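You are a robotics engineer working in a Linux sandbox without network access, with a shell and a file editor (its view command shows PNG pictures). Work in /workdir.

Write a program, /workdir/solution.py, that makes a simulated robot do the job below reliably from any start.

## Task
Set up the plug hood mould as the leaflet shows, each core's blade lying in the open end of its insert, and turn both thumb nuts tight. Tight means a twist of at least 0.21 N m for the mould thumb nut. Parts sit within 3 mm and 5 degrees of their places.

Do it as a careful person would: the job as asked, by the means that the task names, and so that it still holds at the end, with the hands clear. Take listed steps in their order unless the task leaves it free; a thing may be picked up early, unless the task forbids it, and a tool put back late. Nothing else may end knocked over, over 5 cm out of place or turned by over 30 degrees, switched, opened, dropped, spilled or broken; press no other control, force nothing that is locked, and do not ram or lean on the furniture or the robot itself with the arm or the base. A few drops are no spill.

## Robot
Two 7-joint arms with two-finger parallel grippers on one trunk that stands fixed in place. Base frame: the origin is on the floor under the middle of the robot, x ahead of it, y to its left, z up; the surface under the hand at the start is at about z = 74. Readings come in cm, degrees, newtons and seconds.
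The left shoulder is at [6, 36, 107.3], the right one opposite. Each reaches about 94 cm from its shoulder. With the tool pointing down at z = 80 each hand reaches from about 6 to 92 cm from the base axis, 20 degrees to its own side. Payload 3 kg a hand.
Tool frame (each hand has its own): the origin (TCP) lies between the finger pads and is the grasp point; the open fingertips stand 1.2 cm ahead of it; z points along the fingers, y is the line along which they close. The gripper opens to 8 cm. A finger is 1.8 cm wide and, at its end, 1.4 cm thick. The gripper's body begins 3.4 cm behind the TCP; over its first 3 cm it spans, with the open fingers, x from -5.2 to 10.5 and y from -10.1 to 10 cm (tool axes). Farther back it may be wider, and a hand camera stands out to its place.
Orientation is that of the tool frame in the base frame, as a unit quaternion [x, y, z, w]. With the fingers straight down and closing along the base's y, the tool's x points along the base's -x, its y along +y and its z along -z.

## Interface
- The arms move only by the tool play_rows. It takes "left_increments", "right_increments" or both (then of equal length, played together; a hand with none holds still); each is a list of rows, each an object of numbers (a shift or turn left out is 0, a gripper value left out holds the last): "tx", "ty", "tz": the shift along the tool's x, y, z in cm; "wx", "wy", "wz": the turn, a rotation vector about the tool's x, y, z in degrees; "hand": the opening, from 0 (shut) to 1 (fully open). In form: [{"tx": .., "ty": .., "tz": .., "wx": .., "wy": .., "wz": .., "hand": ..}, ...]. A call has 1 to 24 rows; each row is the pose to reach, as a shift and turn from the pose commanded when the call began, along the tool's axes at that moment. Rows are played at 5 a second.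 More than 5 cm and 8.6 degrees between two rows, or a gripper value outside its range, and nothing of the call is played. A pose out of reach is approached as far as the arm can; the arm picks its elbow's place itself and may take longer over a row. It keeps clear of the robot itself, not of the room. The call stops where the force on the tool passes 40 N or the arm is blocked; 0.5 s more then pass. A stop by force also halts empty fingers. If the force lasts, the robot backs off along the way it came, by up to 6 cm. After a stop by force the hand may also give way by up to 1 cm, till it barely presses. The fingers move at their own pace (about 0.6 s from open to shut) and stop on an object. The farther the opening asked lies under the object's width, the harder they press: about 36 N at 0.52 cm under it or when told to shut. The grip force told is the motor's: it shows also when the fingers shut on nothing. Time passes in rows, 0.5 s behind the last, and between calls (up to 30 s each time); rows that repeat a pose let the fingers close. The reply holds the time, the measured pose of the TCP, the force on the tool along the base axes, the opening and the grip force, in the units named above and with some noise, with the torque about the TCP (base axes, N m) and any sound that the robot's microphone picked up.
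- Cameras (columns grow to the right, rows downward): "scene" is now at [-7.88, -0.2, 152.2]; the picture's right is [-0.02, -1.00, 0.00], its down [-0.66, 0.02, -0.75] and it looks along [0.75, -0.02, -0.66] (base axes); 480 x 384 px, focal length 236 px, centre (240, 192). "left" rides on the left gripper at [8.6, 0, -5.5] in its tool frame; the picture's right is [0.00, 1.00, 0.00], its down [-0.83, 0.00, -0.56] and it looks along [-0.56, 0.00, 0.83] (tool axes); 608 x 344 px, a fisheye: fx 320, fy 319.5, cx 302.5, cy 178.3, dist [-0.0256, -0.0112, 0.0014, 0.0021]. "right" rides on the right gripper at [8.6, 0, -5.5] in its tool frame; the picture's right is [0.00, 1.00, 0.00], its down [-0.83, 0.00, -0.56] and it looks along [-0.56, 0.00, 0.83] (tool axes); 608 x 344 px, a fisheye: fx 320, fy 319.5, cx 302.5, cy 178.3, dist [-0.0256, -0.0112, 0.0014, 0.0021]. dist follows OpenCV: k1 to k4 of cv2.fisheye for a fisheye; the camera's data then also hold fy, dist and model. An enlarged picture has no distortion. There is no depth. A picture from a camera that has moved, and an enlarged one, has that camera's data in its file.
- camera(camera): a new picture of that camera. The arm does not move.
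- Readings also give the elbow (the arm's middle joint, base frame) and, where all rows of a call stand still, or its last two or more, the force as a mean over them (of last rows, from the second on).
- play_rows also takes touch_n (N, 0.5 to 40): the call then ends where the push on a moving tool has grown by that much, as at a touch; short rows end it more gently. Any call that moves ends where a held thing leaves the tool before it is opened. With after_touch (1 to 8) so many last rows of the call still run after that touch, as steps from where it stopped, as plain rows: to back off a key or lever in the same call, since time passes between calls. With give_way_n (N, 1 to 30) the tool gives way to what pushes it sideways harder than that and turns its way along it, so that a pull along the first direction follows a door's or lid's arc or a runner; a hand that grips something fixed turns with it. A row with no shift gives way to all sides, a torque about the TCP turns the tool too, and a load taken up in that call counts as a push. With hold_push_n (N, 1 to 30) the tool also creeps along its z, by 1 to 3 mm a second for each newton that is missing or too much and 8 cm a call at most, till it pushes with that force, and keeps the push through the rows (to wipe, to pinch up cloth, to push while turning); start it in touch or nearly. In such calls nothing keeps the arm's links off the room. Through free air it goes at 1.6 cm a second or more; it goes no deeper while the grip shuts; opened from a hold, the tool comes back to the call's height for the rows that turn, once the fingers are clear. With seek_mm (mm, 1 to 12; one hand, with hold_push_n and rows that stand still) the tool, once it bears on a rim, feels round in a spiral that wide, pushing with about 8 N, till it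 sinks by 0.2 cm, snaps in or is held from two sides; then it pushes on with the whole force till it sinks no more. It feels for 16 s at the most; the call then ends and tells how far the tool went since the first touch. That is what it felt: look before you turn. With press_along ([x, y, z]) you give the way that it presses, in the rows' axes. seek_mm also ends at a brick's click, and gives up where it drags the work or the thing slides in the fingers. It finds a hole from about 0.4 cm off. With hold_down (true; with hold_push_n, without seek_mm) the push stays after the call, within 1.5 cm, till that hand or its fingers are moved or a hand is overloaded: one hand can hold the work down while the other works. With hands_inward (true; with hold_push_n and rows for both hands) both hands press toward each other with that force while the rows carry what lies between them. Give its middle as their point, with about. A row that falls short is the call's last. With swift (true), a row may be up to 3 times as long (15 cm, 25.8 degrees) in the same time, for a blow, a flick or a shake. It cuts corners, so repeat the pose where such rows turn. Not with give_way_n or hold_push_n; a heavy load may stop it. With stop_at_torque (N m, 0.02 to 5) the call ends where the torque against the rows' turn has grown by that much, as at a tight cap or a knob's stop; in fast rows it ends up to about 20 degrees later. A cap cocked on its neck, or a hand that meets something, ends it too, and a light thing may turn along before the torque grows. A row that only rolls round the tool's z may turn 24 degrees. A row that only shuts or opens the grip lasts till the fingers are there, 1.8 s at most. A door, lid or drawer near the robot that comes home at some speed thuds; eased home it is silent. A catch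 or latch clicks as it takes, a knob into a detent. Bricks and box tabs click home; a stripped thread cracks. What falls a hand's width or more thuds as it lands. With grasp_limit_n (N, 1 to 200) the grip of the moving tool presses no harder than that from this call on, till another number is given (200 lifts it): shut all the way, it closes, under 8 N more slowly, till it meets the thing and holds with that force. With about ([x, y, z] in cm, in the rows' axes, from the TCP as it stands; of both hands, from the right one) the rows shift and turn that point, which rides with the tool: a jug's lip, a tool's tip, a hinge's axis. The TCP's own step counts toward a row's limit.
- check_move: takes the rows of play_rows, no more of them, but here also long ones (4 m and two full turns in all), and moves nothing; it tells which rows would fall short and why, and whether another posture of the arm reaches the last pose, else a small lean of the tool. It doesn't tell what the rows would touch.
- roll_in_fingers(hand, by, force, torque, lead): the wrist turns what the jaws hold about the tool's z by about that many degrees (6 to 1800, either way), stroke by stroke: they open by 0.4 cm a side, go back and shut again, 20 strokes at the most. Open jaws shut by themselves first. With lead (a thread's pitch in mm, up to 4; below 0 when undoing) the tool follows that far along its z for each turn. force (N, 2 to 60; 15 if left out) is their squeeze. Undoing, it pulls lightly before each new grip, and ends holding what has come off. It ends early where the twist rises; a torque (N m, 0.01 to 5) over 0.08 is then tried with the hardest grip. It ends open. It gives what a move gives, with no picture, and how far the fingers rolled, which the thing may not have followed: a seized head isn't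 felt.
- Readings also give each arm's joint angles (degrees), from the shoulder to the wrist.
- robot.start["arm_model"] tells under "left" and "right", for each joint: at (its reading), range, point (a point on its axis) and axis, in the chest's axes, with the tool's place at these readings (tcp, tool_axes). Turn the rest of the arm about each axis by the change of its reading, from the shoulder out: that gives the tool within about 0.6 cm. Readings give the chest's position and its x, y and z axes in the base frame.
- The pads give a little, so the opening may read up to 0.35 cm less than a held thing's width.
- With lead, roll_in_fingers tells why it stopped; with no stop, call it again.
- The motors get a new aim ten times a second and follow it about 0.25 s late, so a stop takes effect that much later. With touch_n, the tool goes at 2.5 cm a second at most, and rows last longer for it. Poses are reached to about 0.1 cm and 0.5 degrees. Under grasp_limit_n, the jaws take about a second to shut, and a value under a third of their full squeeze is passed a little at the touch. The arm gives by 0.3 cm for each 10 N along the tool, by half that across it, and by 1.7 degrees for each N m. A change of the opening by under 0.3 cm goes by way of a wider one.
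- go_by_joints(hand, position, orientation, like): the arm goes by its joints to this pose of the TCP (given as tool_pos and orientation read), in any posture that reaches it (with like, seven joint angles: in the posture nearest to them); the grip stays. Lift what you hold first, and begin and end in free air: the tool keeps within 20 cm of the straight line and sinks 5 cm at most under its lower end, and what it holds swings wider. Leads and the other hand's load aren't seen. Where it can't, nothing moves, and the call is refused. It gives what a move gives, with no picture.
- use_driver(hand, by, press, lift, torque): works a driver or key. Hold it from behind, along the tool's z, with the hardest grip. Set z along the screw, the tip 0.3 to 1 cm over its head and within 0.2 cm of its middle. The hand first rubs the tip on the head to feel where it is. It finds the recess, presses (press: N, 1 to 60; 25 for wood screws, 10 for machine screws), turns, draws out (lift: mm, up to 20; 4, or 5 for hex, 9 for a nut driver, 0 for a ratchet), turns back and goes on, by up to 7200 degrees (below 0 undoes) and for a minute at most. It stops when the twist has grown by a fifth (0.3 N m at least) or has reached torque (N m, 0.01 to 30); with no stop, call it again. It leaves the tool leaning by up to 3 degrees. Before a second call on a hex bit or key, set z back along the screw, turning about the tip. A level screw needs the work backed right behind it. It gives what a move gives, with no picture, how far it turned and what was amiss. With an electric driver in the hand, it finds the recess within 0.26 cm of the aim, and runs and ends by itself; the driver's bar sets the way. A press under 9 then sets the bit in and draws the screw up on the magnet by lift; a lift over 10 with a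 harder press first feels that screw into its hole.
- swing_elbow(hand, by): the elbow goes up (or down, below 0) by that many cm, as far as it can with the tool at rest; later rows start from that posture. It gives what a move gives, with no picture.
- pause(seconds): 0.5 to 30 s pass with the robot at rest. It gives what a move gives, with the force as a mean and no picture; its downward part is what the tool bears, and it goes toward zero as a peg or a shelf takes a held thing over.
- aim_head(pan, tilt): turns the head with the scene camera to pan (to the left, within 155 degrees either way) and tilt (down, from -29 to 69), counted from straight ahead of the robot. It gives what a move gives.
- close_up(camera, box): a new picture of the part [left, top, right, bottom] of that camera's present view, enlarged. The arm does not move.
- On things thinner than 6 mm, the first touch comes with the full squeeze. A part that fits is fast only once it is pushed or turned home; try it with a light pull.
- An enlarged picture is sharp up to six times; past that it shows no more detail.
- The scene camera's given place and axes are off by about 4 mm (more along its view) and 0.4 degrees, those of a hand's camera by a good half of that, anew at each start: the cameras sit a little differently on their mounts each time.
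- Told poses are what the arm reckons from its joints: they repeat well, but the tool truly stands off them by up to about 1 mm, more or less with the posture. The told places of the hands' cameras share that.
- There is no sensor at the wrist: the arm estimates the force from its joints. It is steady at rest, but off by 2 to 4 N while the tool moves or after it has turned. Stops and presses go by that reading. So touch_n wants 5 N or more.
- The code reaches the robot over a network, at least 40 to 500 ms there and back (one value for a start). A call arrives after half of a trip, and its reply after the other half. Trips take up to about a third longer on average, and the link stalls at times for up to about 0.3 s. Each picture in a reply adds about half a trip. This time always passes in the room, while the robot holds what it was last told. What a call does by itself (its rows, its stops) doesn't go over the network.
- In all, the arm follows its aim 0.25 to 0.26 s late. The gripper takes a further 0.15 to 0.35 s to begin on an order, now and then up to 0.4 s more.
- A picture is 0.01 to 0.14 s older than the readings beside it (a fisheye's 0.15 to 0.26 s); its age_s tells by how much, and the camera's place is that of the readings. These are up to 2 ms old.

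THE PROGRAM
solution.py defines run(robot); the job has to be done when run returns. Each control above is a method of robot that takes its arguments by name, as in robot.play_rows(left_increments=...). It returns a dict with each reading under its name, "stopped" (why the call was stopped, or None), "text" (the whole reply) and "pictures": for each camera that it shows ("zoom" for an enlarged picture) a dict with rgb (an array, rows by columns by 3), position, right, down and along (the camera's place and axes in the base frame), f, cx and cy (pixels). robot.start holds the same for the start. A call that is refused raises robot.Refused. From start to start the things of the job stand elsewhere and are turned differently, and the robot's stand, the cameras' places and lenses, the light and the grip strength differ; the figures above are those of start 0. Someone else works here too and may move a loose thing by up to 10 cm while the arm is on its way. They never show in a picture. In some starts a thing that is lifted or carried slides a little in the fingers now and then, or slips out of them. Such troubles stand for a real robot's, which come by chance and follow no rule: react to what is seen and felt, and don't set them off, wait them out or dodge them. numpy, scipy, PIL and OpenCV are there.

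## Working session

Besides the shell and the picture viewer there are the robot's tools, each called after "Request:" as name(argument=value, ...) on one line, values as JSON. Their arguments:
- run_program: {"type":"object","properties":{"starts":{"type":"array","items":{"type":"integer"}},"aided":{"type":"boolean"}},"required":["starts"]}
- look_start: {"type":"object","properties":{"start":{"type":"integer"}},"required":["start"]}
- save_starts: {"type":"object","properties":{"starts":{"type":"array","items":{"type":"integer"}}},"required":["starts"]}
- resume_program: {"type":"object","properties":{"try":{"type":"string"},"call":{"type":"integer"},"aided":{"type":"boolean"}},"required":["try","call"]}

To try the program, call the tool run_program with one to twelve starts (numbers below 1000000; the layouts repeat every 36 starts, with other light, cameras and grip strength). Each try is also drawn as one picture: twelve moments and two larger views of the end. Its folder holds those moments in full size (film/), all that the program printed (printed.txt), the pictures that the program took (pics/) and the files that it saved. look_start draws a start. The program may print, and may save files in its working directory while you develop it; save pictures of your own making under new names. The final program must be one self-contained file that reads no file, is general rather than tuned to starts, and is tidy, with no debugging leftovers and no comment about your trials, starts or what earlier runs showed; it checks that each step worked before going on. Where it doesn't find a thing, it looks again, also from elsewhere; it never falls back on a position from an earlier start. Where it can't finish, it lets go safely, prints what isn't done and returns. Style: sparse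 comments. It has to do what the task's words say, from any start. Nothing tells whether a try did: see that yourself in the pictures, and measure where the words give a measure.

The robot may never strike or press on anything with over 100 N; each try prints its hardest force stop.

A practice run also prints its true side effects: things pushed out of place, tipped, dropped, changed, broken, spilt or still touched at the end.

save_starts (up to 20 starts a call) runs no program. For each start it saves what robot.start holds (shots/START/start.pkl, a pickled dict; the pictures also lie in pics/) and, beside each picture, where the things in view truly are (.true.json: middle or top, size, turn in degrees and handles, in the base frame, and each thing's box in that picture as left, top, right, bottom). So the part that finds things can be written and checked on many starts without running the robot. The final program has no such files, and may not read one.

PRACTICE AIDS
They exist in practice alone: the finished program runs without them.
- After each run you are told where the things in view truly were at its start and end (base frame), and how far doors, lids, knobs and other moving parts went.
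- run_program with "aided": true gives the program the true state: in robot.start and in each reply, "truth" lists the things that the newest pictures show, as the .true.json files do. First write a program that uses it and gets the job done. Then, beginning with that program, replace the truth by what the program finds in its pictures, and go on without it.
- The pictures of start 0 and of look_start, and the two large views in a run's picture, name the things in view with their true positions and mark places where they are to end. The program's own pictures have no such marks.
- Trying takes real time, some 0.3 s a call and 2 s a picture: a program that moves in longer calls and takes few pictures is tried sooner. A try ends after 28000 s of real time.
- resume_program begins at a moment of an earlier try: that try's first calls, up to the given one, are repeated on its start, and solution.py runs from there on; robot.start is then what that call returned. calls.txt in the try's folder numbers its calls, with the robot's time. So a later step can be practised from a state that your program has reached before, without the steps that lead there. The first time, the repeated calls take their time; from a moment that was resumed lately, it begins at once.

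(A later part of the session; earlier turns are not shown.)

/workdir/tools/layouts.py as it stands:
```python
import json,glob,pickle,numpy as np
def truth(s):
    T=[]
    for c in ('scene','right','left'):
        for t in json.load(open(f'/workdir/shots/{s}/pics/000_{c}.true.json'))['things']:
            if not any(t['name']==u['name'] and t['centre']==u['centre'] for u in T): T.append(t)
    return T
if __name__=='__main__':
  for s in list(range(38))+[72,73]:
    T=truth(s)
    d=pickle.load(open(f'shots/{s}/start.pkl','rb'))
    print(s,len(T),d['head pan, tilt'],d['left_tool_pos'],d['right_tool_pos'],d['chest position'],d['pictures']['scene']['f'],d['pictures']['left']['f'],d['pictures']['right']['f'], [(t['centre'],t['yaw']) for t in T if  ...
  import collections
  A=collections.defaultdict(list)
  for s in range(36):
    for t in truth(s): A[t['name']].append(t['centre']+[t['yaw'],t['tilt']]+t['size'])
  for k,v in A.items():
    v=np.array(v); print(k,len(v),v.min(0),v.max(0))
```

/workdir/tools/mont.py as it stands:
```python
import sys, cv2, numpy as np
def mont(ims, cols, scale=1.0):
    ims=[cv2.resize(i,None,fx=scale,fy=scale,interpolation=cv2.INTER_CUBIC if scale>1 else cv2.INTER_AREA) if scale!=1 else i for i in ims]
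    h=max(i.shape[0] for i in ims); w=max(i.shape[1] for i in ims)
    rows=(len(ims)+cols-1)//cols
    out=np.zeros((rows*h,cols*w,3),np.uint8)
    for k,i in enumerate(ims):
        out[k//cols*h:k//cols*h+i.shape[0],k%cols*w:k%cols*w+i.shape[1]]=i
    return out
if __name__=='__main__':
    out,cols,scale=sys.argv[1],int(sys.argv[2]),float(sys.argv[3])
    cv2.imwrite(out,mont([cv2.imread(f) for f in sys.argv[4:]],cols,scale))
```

View /workdir/tmp/a.png

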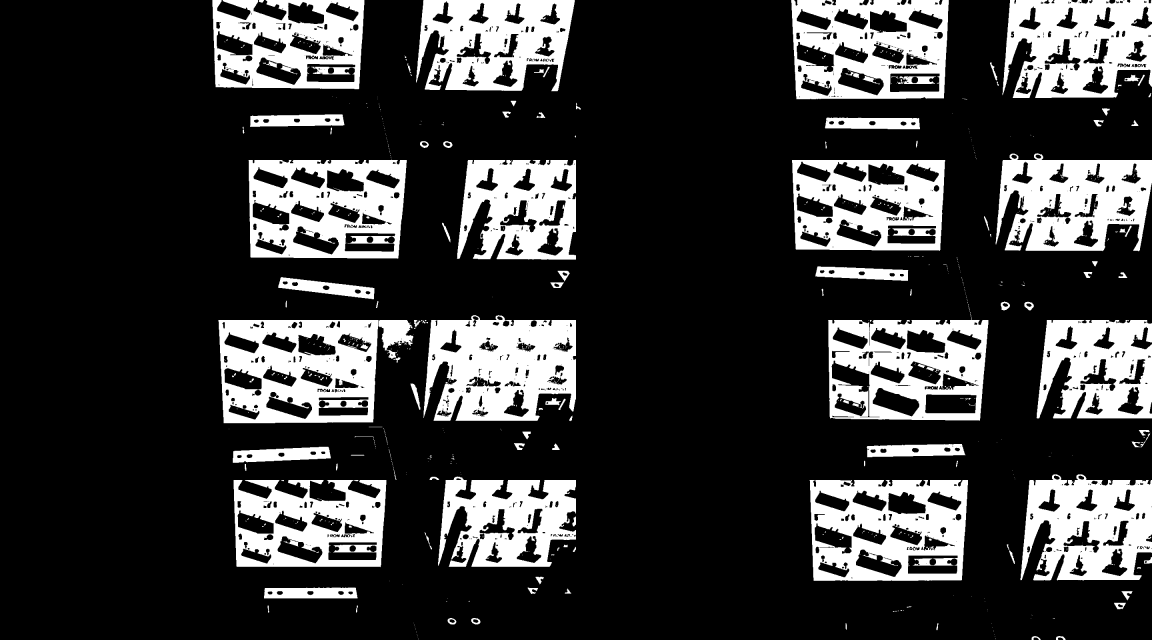

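```bash
cd /workdir && ls -la . src tools tmp runs
```

```text
.:
total 48
drwxr-xr-x  9 agent agent 4096 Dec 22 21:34 .
drwxr-xr-x 22 root  root  4096 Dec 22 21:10 ..
drwxr-xr-x  2 agent agent 4096 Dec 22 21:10 pics
drwxr-xr-x 19 agent agent 4096 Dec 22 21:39 runs
drwxr-xr-x 42 agent agent 4096 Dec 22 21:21 shots
-rw-r--r--  1 agent agent  544 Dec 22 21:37 solution.py
drwxr-xr-x  2 agent agent 4096 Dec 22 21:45 src
drwxr-xr-x  3 agent agent 4096 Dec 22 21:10 start0
drwxr-xr-x  2 agent agent 4096 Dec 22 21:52 tmp
drwxr-xr-x  2 agent agent 4096 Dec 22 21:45 tools

runs:
total 76
drwxr-xr-x 19 agent agent 4096 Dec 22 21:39 .
drwxr-xr-x  9 agent agent 4096 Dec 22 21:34 ..
drwxr-xr-x  3 agent agent 4096 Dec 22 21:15 002_start0
drwxr-xr-x  4 agent agent 4096 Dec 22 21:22 004_start0
drwxr-xr-x  4 agent agent 4096 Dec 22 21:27 005_start0
drwxr-xr-x  4 agent agent 4096 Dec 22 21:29 006_start0
drwxr-xr-x  4 agent agent 4096 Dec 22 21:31 007_start0
drwxr-xr-x  4 agent agent 4096 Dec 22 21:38 008_start0
drwxr-xr-x  4 agent agent 4096 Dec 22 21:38 008_start1
drwxr-xr-x  4 agent agent 4096 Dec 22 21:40 008_start10
drwxr-xr-x  4 agent agent 4096 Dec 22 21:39 008_start11
drwxr-xr-x  4 agent agent 4096 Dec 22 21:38 008_start2
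drwxr-xr-x  4 agent agent 4096 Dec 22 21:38 008_start3
drwxr-xr-x  4 agent agent 4096 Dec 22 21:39 008_start4
drwxr-xr-x  4 agent agent 4096 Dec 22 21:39 008_start5
drwxr-xr-x  4 agent agent 4096 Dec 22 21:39 008_start6
drwxr-xr-x  4 agent agent 4096 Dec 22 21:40 008_start7
drwxr-xr-x  4 agent agent 4096 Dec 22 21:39 008_start8
drwxr-xr-x  4 agent agent 4096 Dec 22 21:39 008_start9

src:
total 40
drwxr-xr-x 2 agent agent  4096 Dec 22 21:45 .
drwxr-xr-x 9 agent agent  4096 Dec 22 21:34 ..
-rw-r--r-- 1 agent agent  1499 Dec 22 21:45 a_head.py
-rw-r--r-- 1 agent agent 11031 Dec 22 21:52 b_shape.py
-rw-r--r-- 1 agent agent 12484 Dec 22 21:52 c_vision.py

tmp:
total 4328
drwxr-xr-x 2 agent agent    4096 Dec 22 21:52 .
drwxr-xr-x 9 agent agent    4096 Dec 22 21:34 ..
-rw-r--r-- 1 agent agent  139643 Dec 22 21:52 a.png
-rw-r--r-- 1 agent agent 3082935 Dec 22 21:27 b.png
-rw-r--r-- 1 agent agent  941483 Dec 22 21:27 c.png
-rw-r--r-- 1 agent agent     278 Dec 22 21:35 cam0.pkl
-rw-r--r-- 1 agent agent    1409 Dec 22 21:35 m1.py
-rw-r--r-- 1 agent agent    2822 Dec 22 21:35 m2.py
-rw-r--r-- 1 agent agent  231873 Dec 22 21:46 rows.pkl
-rw-r--r-- 1 agent agent    2748 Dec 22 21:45 t1.py
-rw-r--r-- 1 agent agent     977 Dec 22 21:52 t2.py

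tools:
total 28
drwxr-xr-x 2 agent agent 4096 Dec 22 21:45 .
drwxr-xr-x 9 agent agent 4096 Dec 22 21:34 ..
-rw-r--r-- 1 agent agent 2702 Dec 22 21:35 bundle.py
-rw-r--r-- 1 agent agent  942 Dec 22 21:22 layouts.py
-rw-r--r-- 1 agent agent 1838 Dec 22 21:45 lib.py
-rw-r--r-- 1 agent agent 1073 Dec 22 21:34 meas.py
-rw-r--r-- 1 agent agent  635 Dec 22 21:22 mont.py
```

```bash
cd /workdir && cat src/a_head.py src/b_shape.py
```

```text
"""Sets up the plug hood mould. Lengths are in cm, poses are 4x4 matrices in the base frame."""
import itertools

import cv2
import numpy as np
from scipy import ndimage
from scipy.spatial import ConvexHull
from scipy.spatial.transform import Rotation

UP = np.array([0.0, 0.0, 1.0])


# ---------------------------------------------------------------- poses

def shift(x=0.0, y=0.0, z=0.0):
    pose = np.eye(4)
    pose[:3, 3] = x, y, z
    return pose


def turn(axis, degrees):
    c, s = np.cos(np.radians(degrees)), np.sin(np.radians(degrees))
    i, j = {"x": (1, 2), "y": (2, 0), "z": (0, 1)}[axis]
    pose = np.eye(4)
    pose[i, i], pose[i, j], pose[j, i], pose[j, j] = c, -s, s, c
    return pose


def twist(step):
    pose = shift(*step[:3])
    pose[:3, :3] = cv2.Rodrigues(np.array(step[3:], float))[0]
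    return pose


def untwist(pose):
    return np.r_[pose[:3, 3], Rotation.from_matrix(pose[:3, :3]).as_rotvec()]


def inverse(pose):
    out = np.eye(4)
    out[:3, :3] = pose[:3, :3].T
    out[:3, 3] = -pose[:3, 3] @ pose[:3, :3]
    return out


def carry(pose, points):
    return np.asarray(points, float) @ pose[:3, :3].T + pose[:3, 3]


def heading(pose):
    return np.degrees(np.arctan2(pose[1, 0], pose[0, 0]))


def wrap(degrees):
    return (degrees + 180) % 360 - 180


def unit(vectors):
    return vectors / (np.linalg.norm(vectors, axis=-1, keepdims=True) + 1e-12)


def angle_between(a, b):
    return np.degrees(np.arccos(np.clip(unit(a) @ unit(b), -1, 1)))


# ---------------------------------------------------------------- shapes

class Shape:
    """Convex solids, and the edges of them that a camera may see."""

    def __init__(self, spacing=0.16):
        self.spacing = spacing
        self.solids, self.cones, self.sights = [], [], {}
        self.corners = self.points = self.tangents = self.skin = np.zeros((0, 3))
        self.fine = np.zeros(0, bool)

    def _add(self, points, tangents, fine):
        self.points = np.vstack([self.points, points])
        self.tangents = np.vstack([self.tangents, tangents])
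        self.fine = np.r_[self.fine, np.full(len(points), fine)]

    def _along(self, a, b):
        a, b = np.asarray(a, float), np.asarray(b, float)
        n = max(1, int(round(np.linalg.norm(b - a) / self.spacing)) - 1)
        return a + np.outer(np.arange(1, n + 1) / (n + 1), b - a), np.tile(unit(b - a), (n, 1))

    def line(self, *corners, fine=False):
        for a, b in zip(corners, corners[1:]):
            self._add(*self._along(a, b), fine)
        return self

    def frame(self, x0, x1, y0, y1, z, fine=False):
        return self.line((x0, y0, z), (x1, y0, z), (x1, y1, z), (x0, y1, z), (x0, y0, z), fine=fine)

    def ring(self, radius, z, at=(0, 0)):
        a = np.linspace(0, 2 * np.pi, max(12, int(2 * np.pi * radius / self.spacing)), endpoint=False)
        self._add(np.c_[at[0] + radius * np.cos(a), at[1] + radius * np.sin(a), z + 0 * a],
                  np.c_[-np.sin(a), np.cos(a), 0 * a], False)
        return self

    def solid(self, corners):
        corners = np.array(list(corners), float)
        planes = np.unique(ConvexHull(corners).equations.round(6), axis=0)
        self.solids.append((planes[:, :3], -planes[:, 3], corners.min(0), corners.max(0)))
        self.corners = np.vstack([self.corners, corners])
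        self.middle = (self.corners.min(0) + self.corners.max(0)) / 2
        self.radius = np.linalg.norm(self.corners - self.middle, axis=1).max()
        return self

    def box(self, x0, x1, y0, y1, z0, z1, edges=True, bevel=0.0):
        self.solid(itertools.product((x0, x1), (y0, y1), (z0, z1)))
        if edges:
            x0, y0, z0, x1, y1, z1 = x0 + bevel, y0 + bevel, z0 + bevel, x1 - bevel, y1 - bevel, z1 - bevel
            self.frame(x0, x1, y0, y1, z0).frame(x0, x1, y0, y1, z1)
            for x, y in itertools.product((x0, x1), (y0, y1)):
                self.line((x, y, z0), (x, y, z1))
        return self

    def cone(self, r0, r1, z0, z1, at=(0, 0), rims=(True, True)):
        a = np.linspace(0, 2 * np.pi, 20, endpoint=False)
        ends = (r0, z0), (r1, z1)
        self.solid(np.vstack([np.c_[at[0] + r * np.cos(a), at[1] + r * np.sin(a), z + 0 * a] for r, z in ends]))
        self.cones.append((r0, r1, z0, z1, at))
        for shown, (r, z) in zip(rims, ends):
            if shown:
                self.ring(r, z, at)
        return self

    def coloured(self, x0, x1, y0, y1, z0, z1):
        """Marks the region whose colour tells the kind."""
        self.skin = np.array(list(itertools.product(*[np.linspace(a, b, 3) for a, b in ((x0, x1), (y0, y1), (z0, z1))])))
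        return self

    def hides(self, points, eye, grow=-0.04):
        hidden = np.zeros(len(points), bool)
        for normals, offsets, _, _ in self.solids:
            rate = (eye - points) @ normals.T + 1e-12
            t = (offsets + grow - points @ normals.T) / rate
            hidden |= np.where(rate < 0, t, 0).max(1) < np.minimum(np.where(rate > 0, t, 1).min(1), 1)
        return hidden

    def gap(self, points, limit):
        """The least distance from the points, up to limit; below 0 inside."""
        for normals, offsets, low, high in self.solids:
            near = points[((points > low - limit) & (points < high + limit)).all(1)]
            if len(near):
                outside = np.linalg.norm(np.maximum(np.maximum(low - near, near - high), 0), axis=1)
                faces = (near @ normals.T - offsets).max(1)
                limit = min(limit, np.where(outside > 0, np.maximum(outside, faces), faces).min())
        return limit

    def outline(self, eye):
        """Edge points in sight from eye (shape frame), their tangents, and which of them are fine detail."""
        points, tangents = [self.points], [self.tangents]
        for r0, r1, z0, z1, at in self.cones:
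            dx, dy = eye[0] - at[0], eye[1] - at[1]
            ratio = (r0 + (r1 - r0) * (eye[2] - z0) / (z1 - z0)) / (np.hypot(dx, dy) + 1e-9)
            for side in (1, -1) if abs(ratio) < 1 else ():
                a = np.arctan2(dy, dx) + side * np.arccos(ratio)
                p, t = self._along(*[(at[0] + r * np.cos(a), at[1] + r * np.sin(a), z) for r, z in ((r0, z0), (r1, z1))])
                points.append(p)
                tangents.append(t)
        points, tangents = np.vstack(points), np.vstack(tangents)
        fine = np.r_[self.fine, np.zeros(len(points) - len(self.fine), bool)]
        keep = ~self.hides(points, eye) & (np.abs((unit(eye - points) * tangents).sum(1)) < 0.96)
        return points[keep], tangents[keep], fine[keep]

    def sketch(self, eye):
        """A thinned outline for searching, kept for like directions of view."""
        way = eye - self.middle
        key = (*np.round(6 * unit(way)).astype(int), np.linalg.norm(way) > 45)
        if key not in self.sights:
            points, tangents, fine = self.outline(eye)
            some = np.flatnonzero(~fine)
            some = some[np.linspace(0, len(some) - 1, min(len(some), int(36 + 8 * self.radius))).astype(int)]
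            self.sights[key] = points[some], tangents[some]
        return self.sights[key]


ROW_X, SOCKET_X, SLAB_TOP, FLOOR, SPACER_TOP, STUD_TOP = 1.3, -2.6, 2.37, 1.4, 3.77, 7.2
POCKET_Y, PIN_Y, STUD_Y, PLATE_TOP = (1.8, 5.4), 8.2, 10.8, 5.0


def insert_shape(cavity, notch, floor):
    s = Shape().box(-2, 2, -1.2, 1.2, 0, floor, False).frame(-1.97, 1.97, -1.17, 1.17, 0.03)
    s.box(1, 2, -1.2, 1.2, 0, 1.83, False).box(-2, -1.6, -1.2, 1.2, 0, 1.73, False)
    for k in (-1, 1):
        s.box(-2, 2, k * cavity, k * 1.2, 0, 2, False).box(1, 2, k * 0.17, k * 1.2, 0, 2, False)
        s.line((-1.97, k * notch, 1.97), (-1.97, k * 1.17, 1.97), (1.97, k * 1.17, 1.97), (1.97, k * notch, 1.97))
        s.line((1.97, k * notch, 2), (1.97, k * 0.17, 2), (1, k * 0.17, 2), (1, k * cavity, 2), (-1.6, k * cavity, 2),
               (-1.6, k * notch, 2), (-2, k * notch, 2), fine=True)
        for x in (-1.97, 1.97):
            s.line((x, k * 1.17, 0), (x, k * 1.17, 2))
    s.frame(-1.6, 1, -cavity, cavity, floor, True).frame(-2, -1.6, -notch, notch, 1.73, True)
    return s.coloured(-1.5, 1.5, -0.8, 0.8, 1.5, 1.9)


def core_shape(blade):
    s = Shape().box(-0.8, 0.8, -0.8, 0.8, 0, 3.2, bevel=0.025).box(0.8, 4.4, -blade, blade, 1.75, 2.23, bevel=0.015)
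    return s.coloured(-0.45, 0.45, -0.45, 0.45, 0.8, 2.8)


def plate_shape():
    s = Shape(0.3).box(-2.2, 2.2, -12.5, 12.5, 0.4, 1.6, bevel=0.025).ring(0.74, 1.58)
    s.box(-2, 2, -6.6, 6.6, 0, 0.4, False)
    for k in (-1, 1):
        s.ring(0.67, 1.58, (0, k * PIN_Y)).ring(0.51, 1.58, (0, k * STUD_Y))
    return s.coloured(-1.5, 1.5, -10, 6, 1.5, 1.6)


def bolster_shape():
    s = Shape(0.3).box(-4.5, 4.5, -12.5, 12.5, 0, 2.4, bevel=0.025)
    for k in (-1, 1):
        for y in POCKET_Y:
            s.frame(ROW_X - 2.06, ROW_X + 2.06, k * y - 1.26, k * y + 1.26, SLAB_TOP)
            s.frame(SOCKET_X - 0.86, SOCKET_X + 0.86, k * y - 0.86, k * y + 0.86, SLAB_TOP)
        stud = ROW_X, k * STUD_Y
        s.ring(0.64, SLAB_TOP, (ROW_X, k * PIN_Y)).cone(1.1, 1.1, 2.4, SPACER_TOP, stud)
        s.cone(0.4, 0.4, SPACER_TOP, STUD_TOP - 0.05, stud, (False, False)).ring(0.31, STUD_TOP, stud)
    return s.coloured(-4.1, -3.8, -11, 11, 2.3, 2.4)


def rack_shape():
    s = Shape(0.5).box(-13, 13, -5.1, 5.1, 0, 3).cone(1.35, 1.35, 3, 24, (10, 0), (False, False))
    for y in (-2.8, 2.8):
        s.cone(1.05, 1.05, 3, 5.6, (-10, y)).cone(0.95, 0.95, 3, 7, (-4, y)).cone(0.6, 0.6, 3, 20, (2.5, y))
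    return s


def leaflet_shape():
    s = Shape(0.6).solid((x, y, z) for x, z in ((0, 0), (10, 29), (20, 0)) for y in (-21.1, 21.1))
    return s.line((5, -21.1, 14), (0, -21.1, 0), (0, 21.1, 0), (5, 21.1, 14))


SHAPES = {
    "brass insert": insert_shape(0.8, 0.63, 1.4),
    "copper insert": insert_shape(0.53, 0.4, 1.6),
    "wide core": core_shape(0.58),
    "slim core": core_shape(0.33),
    "guide pin": Shape().cone(0.6, 0.6, 0, 3.55, rims=(True, False)).cone(0.6, 0.39, 3.55, 4.2, rims=(False, True))
    .coloured(-0.2, 0.2, -0.2, 0.2, 1.5, 3.8),
    "top plate": plate_shape(),
    "sprue bush": Shape().cone(0.68, 0.68, 0, 1.1, rims=(True, False)).cone(1.39, 1.39, 1.1, 2.45)
    .ring(0.66, 2.5).ring(0.29, 2.5).coloured(-0.8, 0.8, -0.8, 0.8, 1.4, 2),
    "thumb nut": Shape().cone(0.79, 0.79, 0, 0.53, rims=(True, False)).cone(1.5, 1.5, 0.53, 1.57)
    .ring(0.46, 1.6).ring(0.46, 0).coloured(-0.85, 0.85, -0.85, 0.85, 1.2, 1.5),
    "bolster": bolster_shape(),
    "pin block": Shape(0.3).box(-5, 5, -3, 3, 0, 1.8).ring(0.7, 1.8, (2.8, 0)).ring(0.7, 1.8, (-2.8, 0)),
    "bush block": Shape(0.3).box(-2.2, 2.2, -2.5, 2.5, 0, 1.8).ring(0.8, 1.8),
    "rack": rack_shape(),
    "leaflet": leaflet_shape(),
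}
PARTS = {"brass insert": 2, "copper insert": 2, "wide core": 2, "slim core": 2, "guide pin": 2, "top plate": 1,
         "sprue bush": 1, "thumb nut": 2}
ROUND = ("guide pin", "sprue bush", "thumb nut")

# The ways in which each part can rest on a flat surface; upright comes first.
INSERT_RESTS = [("x", 0), ("x", 90), ("x", -90), ("x", 180), ("y", 90), ("y", -90)]
CORE_RESTS = [("x", 0), ("y", 26), ("x", 90), ("x", -90), ("y", -90), ("y", 180), ("y", 165)]
RESTS = {"brass insert": INSERT_RESTS, "copper insert": INSERT_RESTS, "wide core": CORE_RESTS, "slim core": CORE_RESTS,
         "guide pin": [("y", 0), ("y", 90)], "sprue bush": [("y", 0), ("y", 90), ("y", 57), ("y", 180)],
         "thumb nut": [("y", 0), ("y", 180), ("y", 90)]}


class Thing:
    def __init__(self, kind, pose, score=0.0):
        self.kind, self.pose, self.score, self.shape = kind, pose, score, SHAPES[kind]

    @property
    def middle(self):
        return carry(self.pose, self.shape.middle)

    @property
    def tilt(self):
        return angle_between(self.pose[:3, 2], UP)

    def gap(self, points, limit):
        near = points[np.linalg.norm(points - self.middle, axis=1) < self.shape.radius + max(limit, 0)]
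        return self.shape.gap(carry(inverse(self.pose), near), limit) if len(near) else limit

    def hides(self, points, eye, grow=0.05):
        back = inverse(self.pose)
        return self.shape.hides(carry(back, points), carry(back, eye), grow)


def resting(kind, attitude):
    """The pose with that attitude in which the thing's middle is over the origin and it rests on z = 0."""
    shape, pose = SHAPES[kind], attitude.copy()
    pose[:3, 3] = 0
    x, y, _ = carry(pose, shape.middle)
    return shift(-x, -y, -carry(pose, shape.corners)[:, 2].min()) @ pose
```

```bash
cd /workdir && cat src/c_vision.py tools/lib.py tmp/t1.py
```

```text
# ---------------------------------------------------------------- seeing

def told_pose(picture):
    u, _, vt = np.linalg.svd(np.stack([picture["right"], picture["down"], picture["along"]], 1))
    pose = shift(*picture["position"])
    pose[:3, :3] = u @ vt
    return pose


class View:
    """An undistorted picture. mend turns the camera's told pose into its true one."""

    def __init__(self, picture, mend=np.eye(4)):
        self.rgb = np.asarray(picture["rgb"], np.float32)
        self.tone = cv2.GaussianBlur(np.sqrt(self.rgb + 6), (0, 0), 0.8)
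        self.size = np.array(self.rgb.shape[1::-1])
        self.focal, self.centre = picture["f"], np.array([picture["cx"], picture["cy"]]) - 0.5
        self.told = told_pose(picture)
        self.pose = self.told @ mend
        self.reliefs = {}

    @property
    def eye(self):
        return self.pose[:3, 3]

    def pixels(self, local):
        return self.centre + self.focal * local[..., :2] / np.maximum(local[..., 2:], 0.5)

    def project(self, points):
        return self.pixels(carry(inverse(self.pose), points))

    def contains(self, pixels, border=3):
        return ((pixels > border) & (pixels < self.size - 1 - border)).all(-1)

    def scale(self, point):
        return self.focal / max((point - self.eye) @ self.pose[:3, 2], 3)

    def relief(self, shrink):
        """For each of eight directions, how plain an edge of that direction is near each pixel."""
        if shrink not in self.reliefs:
            tone = self.tone[:self.size[1] // shrink * shrink, :self.size[0] // shrink * shrink]
            tone = cv2.resize(tone, None, fx=1 / shrink, fy=1 / shrink, interpolation=cv2.INTER_AREA)
            gx, gy = cv2.Sobel(tone, -1, 1, 0) / 8, cv2.Sobel(tone, -1, 0, 1) / 8
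            xx, xy, yy = (gx * gx).sum(2), (gx * gy).sum(2), (gy * gy).sum(2)
            strength, direction = (xx + yy) / (xx + yy + 0.07), np.arctan2(2 * xy, xx - yy)
            maps = []
            for k in range(8):
                fitting = (255 * strength * np.maximum(np.cos(direction - k * np.pi / 4), 0) ** 2).astype(np.uint8)
                near = cv2.dilate(fitting, np.ones((3, 3), np.uint8))
                maps.append(np.maximum(near, cv2.dilate(near, np.ones((3, 3), np.uint8)) // 2))
                maps[-1][[0, -1]] = maps[-1][:, [0, -1]] = 50
            self.reliefs[shrink] = np.stack(maps)
        return self.reliefs[shrink]

    def slopes(self, pixels, normals, reach):
        """The edge strength along each normal, at half-pixel steps within reach."""
        steps = np.arange(-np.ceil(reach) - 1, np.ceil(reach) + 1.01, 0.5)
        profile = 0
        for side in (-1.5, 0, 1.5):
            at = (pixels + side * normals[:, ::-1] * (1, -1))[:, None] + steps[:, None] * normals[:, None]
            profile = profile + sample(self.tone, at) / 3
        return steps[1:-1], np.linalg.norm(profile[:, 2:] - profile[:, :-2], axis=2)

    def edges(self, pixels, normals, reach):
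        """The offset and strength of the likeliest edge along each normal."""
        steps, slope = self.slopes(pixels, normals, reach)
        inner = slope[:, 1:-1]
        peaks = np.where((inner >= slope[:, 2:]) & (inner > slope[:, :-2]), inner / (1 + inner / 2), 0)
        rows, best = np.arange(len(slope)), (peaks * np.exp(-(steps[1:-1] / reach) ** 2)).argmax(1)
        a, b, c = (slope[rows, best + k] for k in range(3))
        between = np.clip(0.25 * (a - c) / np.minimum(a - 2 * b + c, -1e-6), -0.5, 0.5)
        return steps[best + 1] + between, np.where(peaks[rows, best] > 0, b, 0)


def sample(image, at):
    return cv2.remap(image, at.astype(np.float32), None, cv2.INTER_LINEAR, borderMode=cv2.BORDER_REPLICATE)


def stitch(pictures):
    """One picture from overlapping enlargements by a camera at rest, their exposures evened out."""
    focal, (height, width) = pictures[0]["f"], pictures[0]["rgb"].shape[:2]
    starts = np.array([(-p["cx"] / p["f"], -p["cy"] / p["f"]) for p in pictures]) * focal
    corner = starts.min(0)
    size = (starts.max(0) - corner + (width, height)).astype(int)
    total, weight = np.zeros((size[1], size[0], 3), np.float32), np.zeros((size[1], size[0]), np.float32)
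    fade = np.outer(*[np.minimum(np.minimum(np.arange(n), np.arange(n)[::-1]) + 0.1, 16) for n in (height, width)])
    for picture, start in zip(pictures, starts):
        warp = np.c_[np.eye(2) * focal / picture["f"], start - corner]
        tile = cv2.warpAffine(np.asarray(picture["rgb"], np.float32), warp, tuple(size), flags=cv2.INTER_CUBIC,
                              borderMode=cv2.BORDER_REPLICATE)
        share = cv2.warpAffine(fade.astype(np.float32), warp, tuple(size))
        both = (share > 1) & (weight > 1)
        if both.any():
            tile *= (total[both] / weight[both, None]).mean(0) / tile[both].mean(0)
        total += tile * share[..., None]
        weight += share
    return dict(pictures[0], rgb=np.maximum(total / (weight[..., None] + 1e-6), 0), cx=-corner[0], cy=-corner[1])


def traced(view, shape, seen, blockers=()):
    """The visible edge points of a shape whose pose in the camera frame is seen: points, pixels, normals, fine."""
    points, tangents, fine = shape.outline(inverse(seen)[:3, 3])
    pixels = view.pixels(carry(seen, points))
    keep = view.contains(pixels) & (carry(seen, points)[:, 2] > 2)
    placed = carry(view.pose @ seen, points)
    for thing in blockers:
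        keep[keep] = ~thing.hides(placed[keep], view.eye)
    points, tangents, pixels = points[keep], tangents[keep], pixels[keep]
    along = unit(view.pixels(carry(seen, points + 0.01 * tangents)) - pixels)
    return points, pixels, along[:, ::-1] * (1, -1), fine[keep]


def adjust(model, spread, reaches, start=None):
    """Fits edges. model(x) lists (view, shape, pose in the camera frame, blockers); spread is how far x may stray."""
    spread = np.asarray(spread, float)
    x = np.zeros(len(spread)) if start is None else np.array(start, float)
    for reach in reaches:
        matches = []
        for view, shape, seen, blockers in model(x):
            points, pixels, normals, _ = traced(view, shape, seen, blockers)
            if len(points) < 5:
                matches.append(None)
                continue
            scale = view.focal / carry(seen, points)[:, 2].mean()
            span = max(reach * scale, 1.5)
            offset, strength = view.edges(pixels, normals, span)
            trust = np.clip((strength - 0.1) / 0.3, 0, 1) / (1 + (offset / (0.4 * span)) ** 2)
            weight = np.sqrt(trust * min(1, 40 / len(points))) / np.hypot(0.3, 0.015 * scale)
            matches.append((points, pixels + offset[:, None] * normals, normals * weight[:, None]))

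        def misfit(y):
            return np.concatenate([((view.pixels(carry(seen, m[0])) - m[1]) * m[2]).sum(1)
                                   for (view, _, seen, _), m in zip(model(y), matches) if m] + [y / spread])

        now = misfit(x)
        slopes = np.stack([(misfit(x + 1e-4 * e) - now) / 1e-4 for e in np.eye(len(x))], 1)
        x = x - np.linalg.lstsq(slopes, now, rcond=None)[0]
    return x


def support(view, thing, blockers=(), fine_only=False):
    """How much of the thing's outline the picture shows, from 0 to 1."""
    _, pixels, normals, fine = traced(view, thing.shape, inverse(view.pose) @ thing.pose, blockers)
    if len(pixels) < 12:
        return 0.0
    slack = max(0.9, 0.06 * view.scale(thing.middle))
    offset, strength = view.edges(pixels, normals, 1.5 * slack)
    at, along = pixels + offset[:, None] * normals, normals[:, ::-1] * (1, -1)
    across = np.linalg.norm(sample(view.tone, (at + along)[None]) - sample(view.tone, (at - along)[None]), axis=2)[0] / 2
    shown = strength ** 2 / (strength ** 2 + 0.04 + 8 * across ** 2) * np.exp(-0.5 * (offset / slack) ** 2)
    weight = fine * 1.0 if fine_only else np.where(fine, 0.3, 1.0)
    return float(shown @ weight / (weight.sum() + 3))


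def colour(view, thing):
    """The thing's hue, its saturation, and its brightness against the surroundings."""
    rgb = np.median(sample(view.rgb, view.project(carry(thing.pose, thing.shape.skin))[None])[0], axis=0)
    a = np.linspace(0, 2 * np.pi, 24, endpoint=False)
    around = sample(view.rgb, view.project(thing.middle + 3.5 * np.c_[np.cos(a), np.sin(a), 0 * a])[None])[0]
    hue, saturation, value = cv2.cvtColor(rgb[None, None].astype(np.float32), cv2.COLOR_RGB2HSV)[0, 0]
    return hue, saturation, value / (np.median(around.max(1)) + 1)


def ramp(value, bad, good):
    return float(np.clip((value - bad) / (good - bad), 0, 1))


def colour_match(view, thing):
    if thing.kind not in PARTS:
        return 1.0
    hue, saturation, brightness = colour(view, thing)
    if thing.kind in ("brass insert", "thumb nut"):
        fit = ramp(hue, 24, 31) * ramp(hue, 80, 65) * max(ramp(saturation, 0.52, 0.64), ramp(hue, 42, 48))
    elif thing.kind == "copper insert":
        fit = ramp(hue, 33, 27) * ramp(saturation, 0.35, 0.55)
    elif thing.kind in ("slim core", "sprue bush"):
        fit = ramp(brightness, 0.85, 0.5)
    else:
        fit = ramp(brightness, 0.25, 0.5) * ramp(saturation, 0.7, 0.56)
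    return 0.4 + 0.6 * fit


def sweep(view, kind, attitudes, centre, span, step=0.25, count=1):
    """The places around centre at which the outline fits best, as things."""
    shape = SHAPES[kind]
    shrink = max(1, int(round(view.scale(centre) * step / 2.6)))
    maps = view.relief(shrink)
    _, height, width = maps.shape
    ticks = np.arange(-round(span / step), round(span / step) + 1) * step
    moves = np.stack([*np.meshgrid(ticks, ticks, indexing="ij"), np.zeros((len(ticks),) * 2)], -1).reshape(-1, 3)
    middle = centre + UP * min(shape.middle[2], 2)
    inside = view.contains(view.project(middle + moves))
    if not inside.any():
        return []
    slides = np.round((view.project(middle + moves[inside]) - view.project(middle)) / shrink).astype(np.int32)
    best, which = np.zeros(len(slides)), np.zeros(len(slides), int)
    poses = [shift(*centre) @ attitude for attitude in attitudes]
    for i, pose in enumerate(poses):
        seen = inverse(view.pose) @ pose
        points, tangents = shape.sketch(inverse(seen)[:3, 3])
        pixels = view.pixels(carry(seen, points))
        along = view.pixels(carry(seen, points + 0.01 * tangents)) - pixels
        layer = np.round(np.arctan2(-along[:, 0], along[:, 1]) * 8 / np.pi).astype(np.int32) % 8
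        u, v = np.round((pixels + 0.5) / shrink - 0.5).astype(np.int32).T
        index = np.clip(v[:, None] + slides[:, 1], 0, height - 1) * width + np.clip(u[:, None] + slides[:, 0], 0, width - 1)
        score = maps.take(index + (layer * height * width)[:, None]).sum(0, dtype=np.int32) / (255 * len(u))
        which[score > best] = i
        best = np.maximum(best, score)
    found, moves = [], moves[inside]
    while len(found) < count and best.max() > 0:
        i = best.argmax()
        found.append(Thing(kind, shift(*moves[i]) @ poses[which[i]], best[i]))
        best[np.linalg.norm(moves - moves[i], axis=1) < 0.8] = 0
    return found


def attitudes_of(kind, rest=("x", 0)):
    base = turn(*rest)
    if kind in ROUND and abs(base[2, 2]) > 0.99:
        yaws = [0]
    elif kind in ("top plate", "bolster"):
        yaws = np.arange(-90, 90, 2)
    elif kind in RESTS:
        yaws = np.arange(0, 360, 7.5)
    else:
        yaws = np.arange(-6, 7, 2)
    return [resting(kind, turn("z", yaw) @ base) for yaw in yaws]


def settle(views, thing, blockers=(), reaches=(0.35, 0.2, 0.12, 0.08), rise=0.02, lean=0.002):
    """Refines the pose of a thing at rest and scores it."""
    middle, start = shift(*thing.middle), thing.pose

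    def moved(x):
        return middle @ twist(x) @ inverse(middle) @ start

    blockers = [b for b in blockers if any(in_line(view.eye, thing, b) for view in views)]
    x = adjust(lambda x: [(view, thing.shape, inverse(view.pose) @ moved(x), blockers) for view in views],
               [0.5, 0.5, rise, lean, lean, 0.15], reaches)
    result = Thing(thing.kind, moved(x))
    result.score = np.mean([support(view, result, blockers) * colour_match(view, result) for view in views])
    return result


def in_line(eye, thing, other):
    """Whether other may hide some of thing."""
    way = thing.middle - eye
    t = np.clip((other.middle - eye) @ way / (way @ way), 0, 1)
    return np.linalg.norm(eye + t * way - other.middle) < thing.shape.radius + other.shape.radius


import pickle,sys,time,glob,json
sys.path.insert(0,'/workdir/tools')
for _f in sorted(glob.glob('/workdir/src/[a-y]_*.py')): exec(compile(open(_f).read(),_f,'exec'))
from mont import mont
from layouts import truth
np.set_printoptions(precision=2,suppress=True,linewidth=200)
NAMES={'brass cavity insert':'brass insert','copper cavity insert':'copper insert','wide core pin':'wide core','slim core pin':'slim core','guide pin':'guide pin','mould top plate':'top plate','sprue bush':'sprue bush','mould thumb nut':'thumb nut'}
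def true_things(s):
    return [(NAMES[t['name']],np.array(t['centre']),t['yaw']+90,t['tilt']) for t in truth(s%36) if t['name'] in NAMES]
def true_bolster(s):
    T=truth(s%36)
    for n,d in(('mould bolster',(0,0)),('guide rod',(9.5,-32.9)),('return spring',(3,-32.9)),('nylon spacer',(-3,-32.9))):
        c=[t['centre'] for t in T if t['name']==n]
        if c: c=max(c,key=lambda c:c[1]); return np.array([c[0]-d[0],c[1]-d[1],74.])
def draw(view,things,im=None,col=(0,255,0),label=True):
    if im is None: im=(255*(np.clip(view.rgb[:,:,::-1],0,255)/255.)**.75).astype(np.uint8).copy()
    for t in things:
        for u in np.round(traced(view,t.shape,inverse(view.pose)@t.pose)[1]).astype(int): im[u[1],u[0]]=col
        u=view.project(t.middle).astype(int)
        if label: cv2.putText(im,'%s %.2f'%(t.kind[:5],t.score),(int(u[0])-25,int(u[1])-22),0,0.4,(0,255,255),1)
    return im
def old_mosaic(s):
    V=pickle.load(open(f'/workdir/runs/008_start{s}/survey.pkl','rb')); I=[p['rgb'].astype(np.float32) for p in V]
    def g(a,b): return np.median((a.sum(1)+1)/(b.sum(1)+1))
    I[1]*=g(I[4][0],I[1][-1]); I[0]*=g(I[1][:,0],I[0][:,-1]); I[2]*=g(I[1][:,-1],I[2][:,0]); I[3]*=g(I[4][:,0],I[3][:,-1]); I[5]*=g(I[4][:,-1],I[5][:,0])
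    return dict(V[0],rgb=np.vstack([np.hstack(I[:3]),np.hstack(I[3:])]))
exec(open('/workdir/tools/lib.py').read())
def scan(view,kind,att,lo,hi,cell,step,n,z=74):
    out=[]
    for x in np.arange(lo[0]+cell,hi[0]+cell,2*cell):
        for y in np.arange(lo[1]+cell,hi[1]+cell,2*cell):
            out+=sweep(view,kind,att,np.array([x,y,z]),cell,step,2)
    return sorted(out,key=lambda t:-t.score)[:n]
rows=[]
for s in range(12):
    t0=time.time(); v=View(old_mosaic(s)); B=true_bolster(s)
    b=[settle([v],t,reaches=(.8,.5,.3,.2,.1),rise=.5) for t in scan(v,'bolster',attitudes_of('bolster')[30:61],(45,-30),(85,30),10,.5,3)]
    b=max(b,key=lambda t:t.score)
    # mend
    seen=inverse(v.pose)@b.pose; Bp=shift(*B)
    pts=b.shape.points[::10]; from scipy.optimize import least_squares
    sp=np.array([.4,.4,.6,.007,.007,.007])
    x=least_squares(lambda x:np.r_[(v.pixels(carry(inverse(v.told@twist(x))@Bp,pts))-v.pixels(carry(seen,pts))).ravel(),x/sp],np.zeros(6)).x
    x=adjust(lambda x:[(v,b.shape,inverse(v.told@twist(x))@Bp,())],sp,[.2,.1],x); v.pose=v.told@twist(x)
    b=settle([v],Thing('bolster',Bp)); fx=[b]
    for k in('pin block','bush block','rack','leaflet'):
        c=sorted([settle([v],t,reaches=(.8,.5,.3,.2,.1)) for t in scan(v,k,attitudes_of(k),(45,-60),(105,40),10,.5,4)],key=lambda t:-t.score)
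        fx.append(c[0])
    print(s,x*[1,1,1,57,57,57],[(t.kind,(t.pose[:2,3]-B[:2]).round(1).tolist(),round(float(t.score),2)) for t in fx],round(time.time()-t0,1))
    TT=true_things(s); al=[]
    for k in NAMES.values():
        c=[]
        for rest in RESTS.get(k,[('x',0)])[:2 if k in('guide pin','sprue bush') else 1]:
            c+=[t for t in scan(v,k,attitudes_of(k,rest),B[:2]+(-32,-42),B[:2]+(28,38),6,.25,200) if not fx[4].hides(t.middle[None],v.eye)[0] and min(f.gap(t.middle[None],1) for f in fx)>.3][:12]
        got=set()
        for i,t in enumerate(c):
            r=settle([v],t,fx); d=[(np.linalg.norm(r.middle[:2]-u[1][:2]),j) for j,u in enumerate(TT)]; dd,j=min(d)
            lab='T' if dd<.45 and TT[j][0]==k and abs(r.tilt-TT[j][3])<20 else ('near '+TT[j][0] if dd<(3 if TT[j][0]!='top plate' else 13) else 'F')
            if lab=='T':
                if j in got: continue
                got.add(j); al.append(r)
            rows.append((s,k,lab,i,t.score,r.score,*colour(v,r),dd,*(r.middle-B)[:2]))
        miss=[u for j,u in enumerate(TT) if u[0]==k and j not in got]
        if miss: print('  MISS',miss)
    if s==7: cv2.imwrite('/workdir/tmp/a.png',draw(v,fx+al)[150:600,450:1300])
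    print('   time',time.time()-t0)
pickle.dump(rows,open('/workdir/tmp/rows.pkl','wb'))
for k in NAMES.values():
    for lab in('T','F'):
        a=np.array([r[3:10] for r in rows if r[1]==k and r[2]==lab])
        if len(a): print(k,lab,len(a),'min',a.min(0),'max',a.max(0))
```

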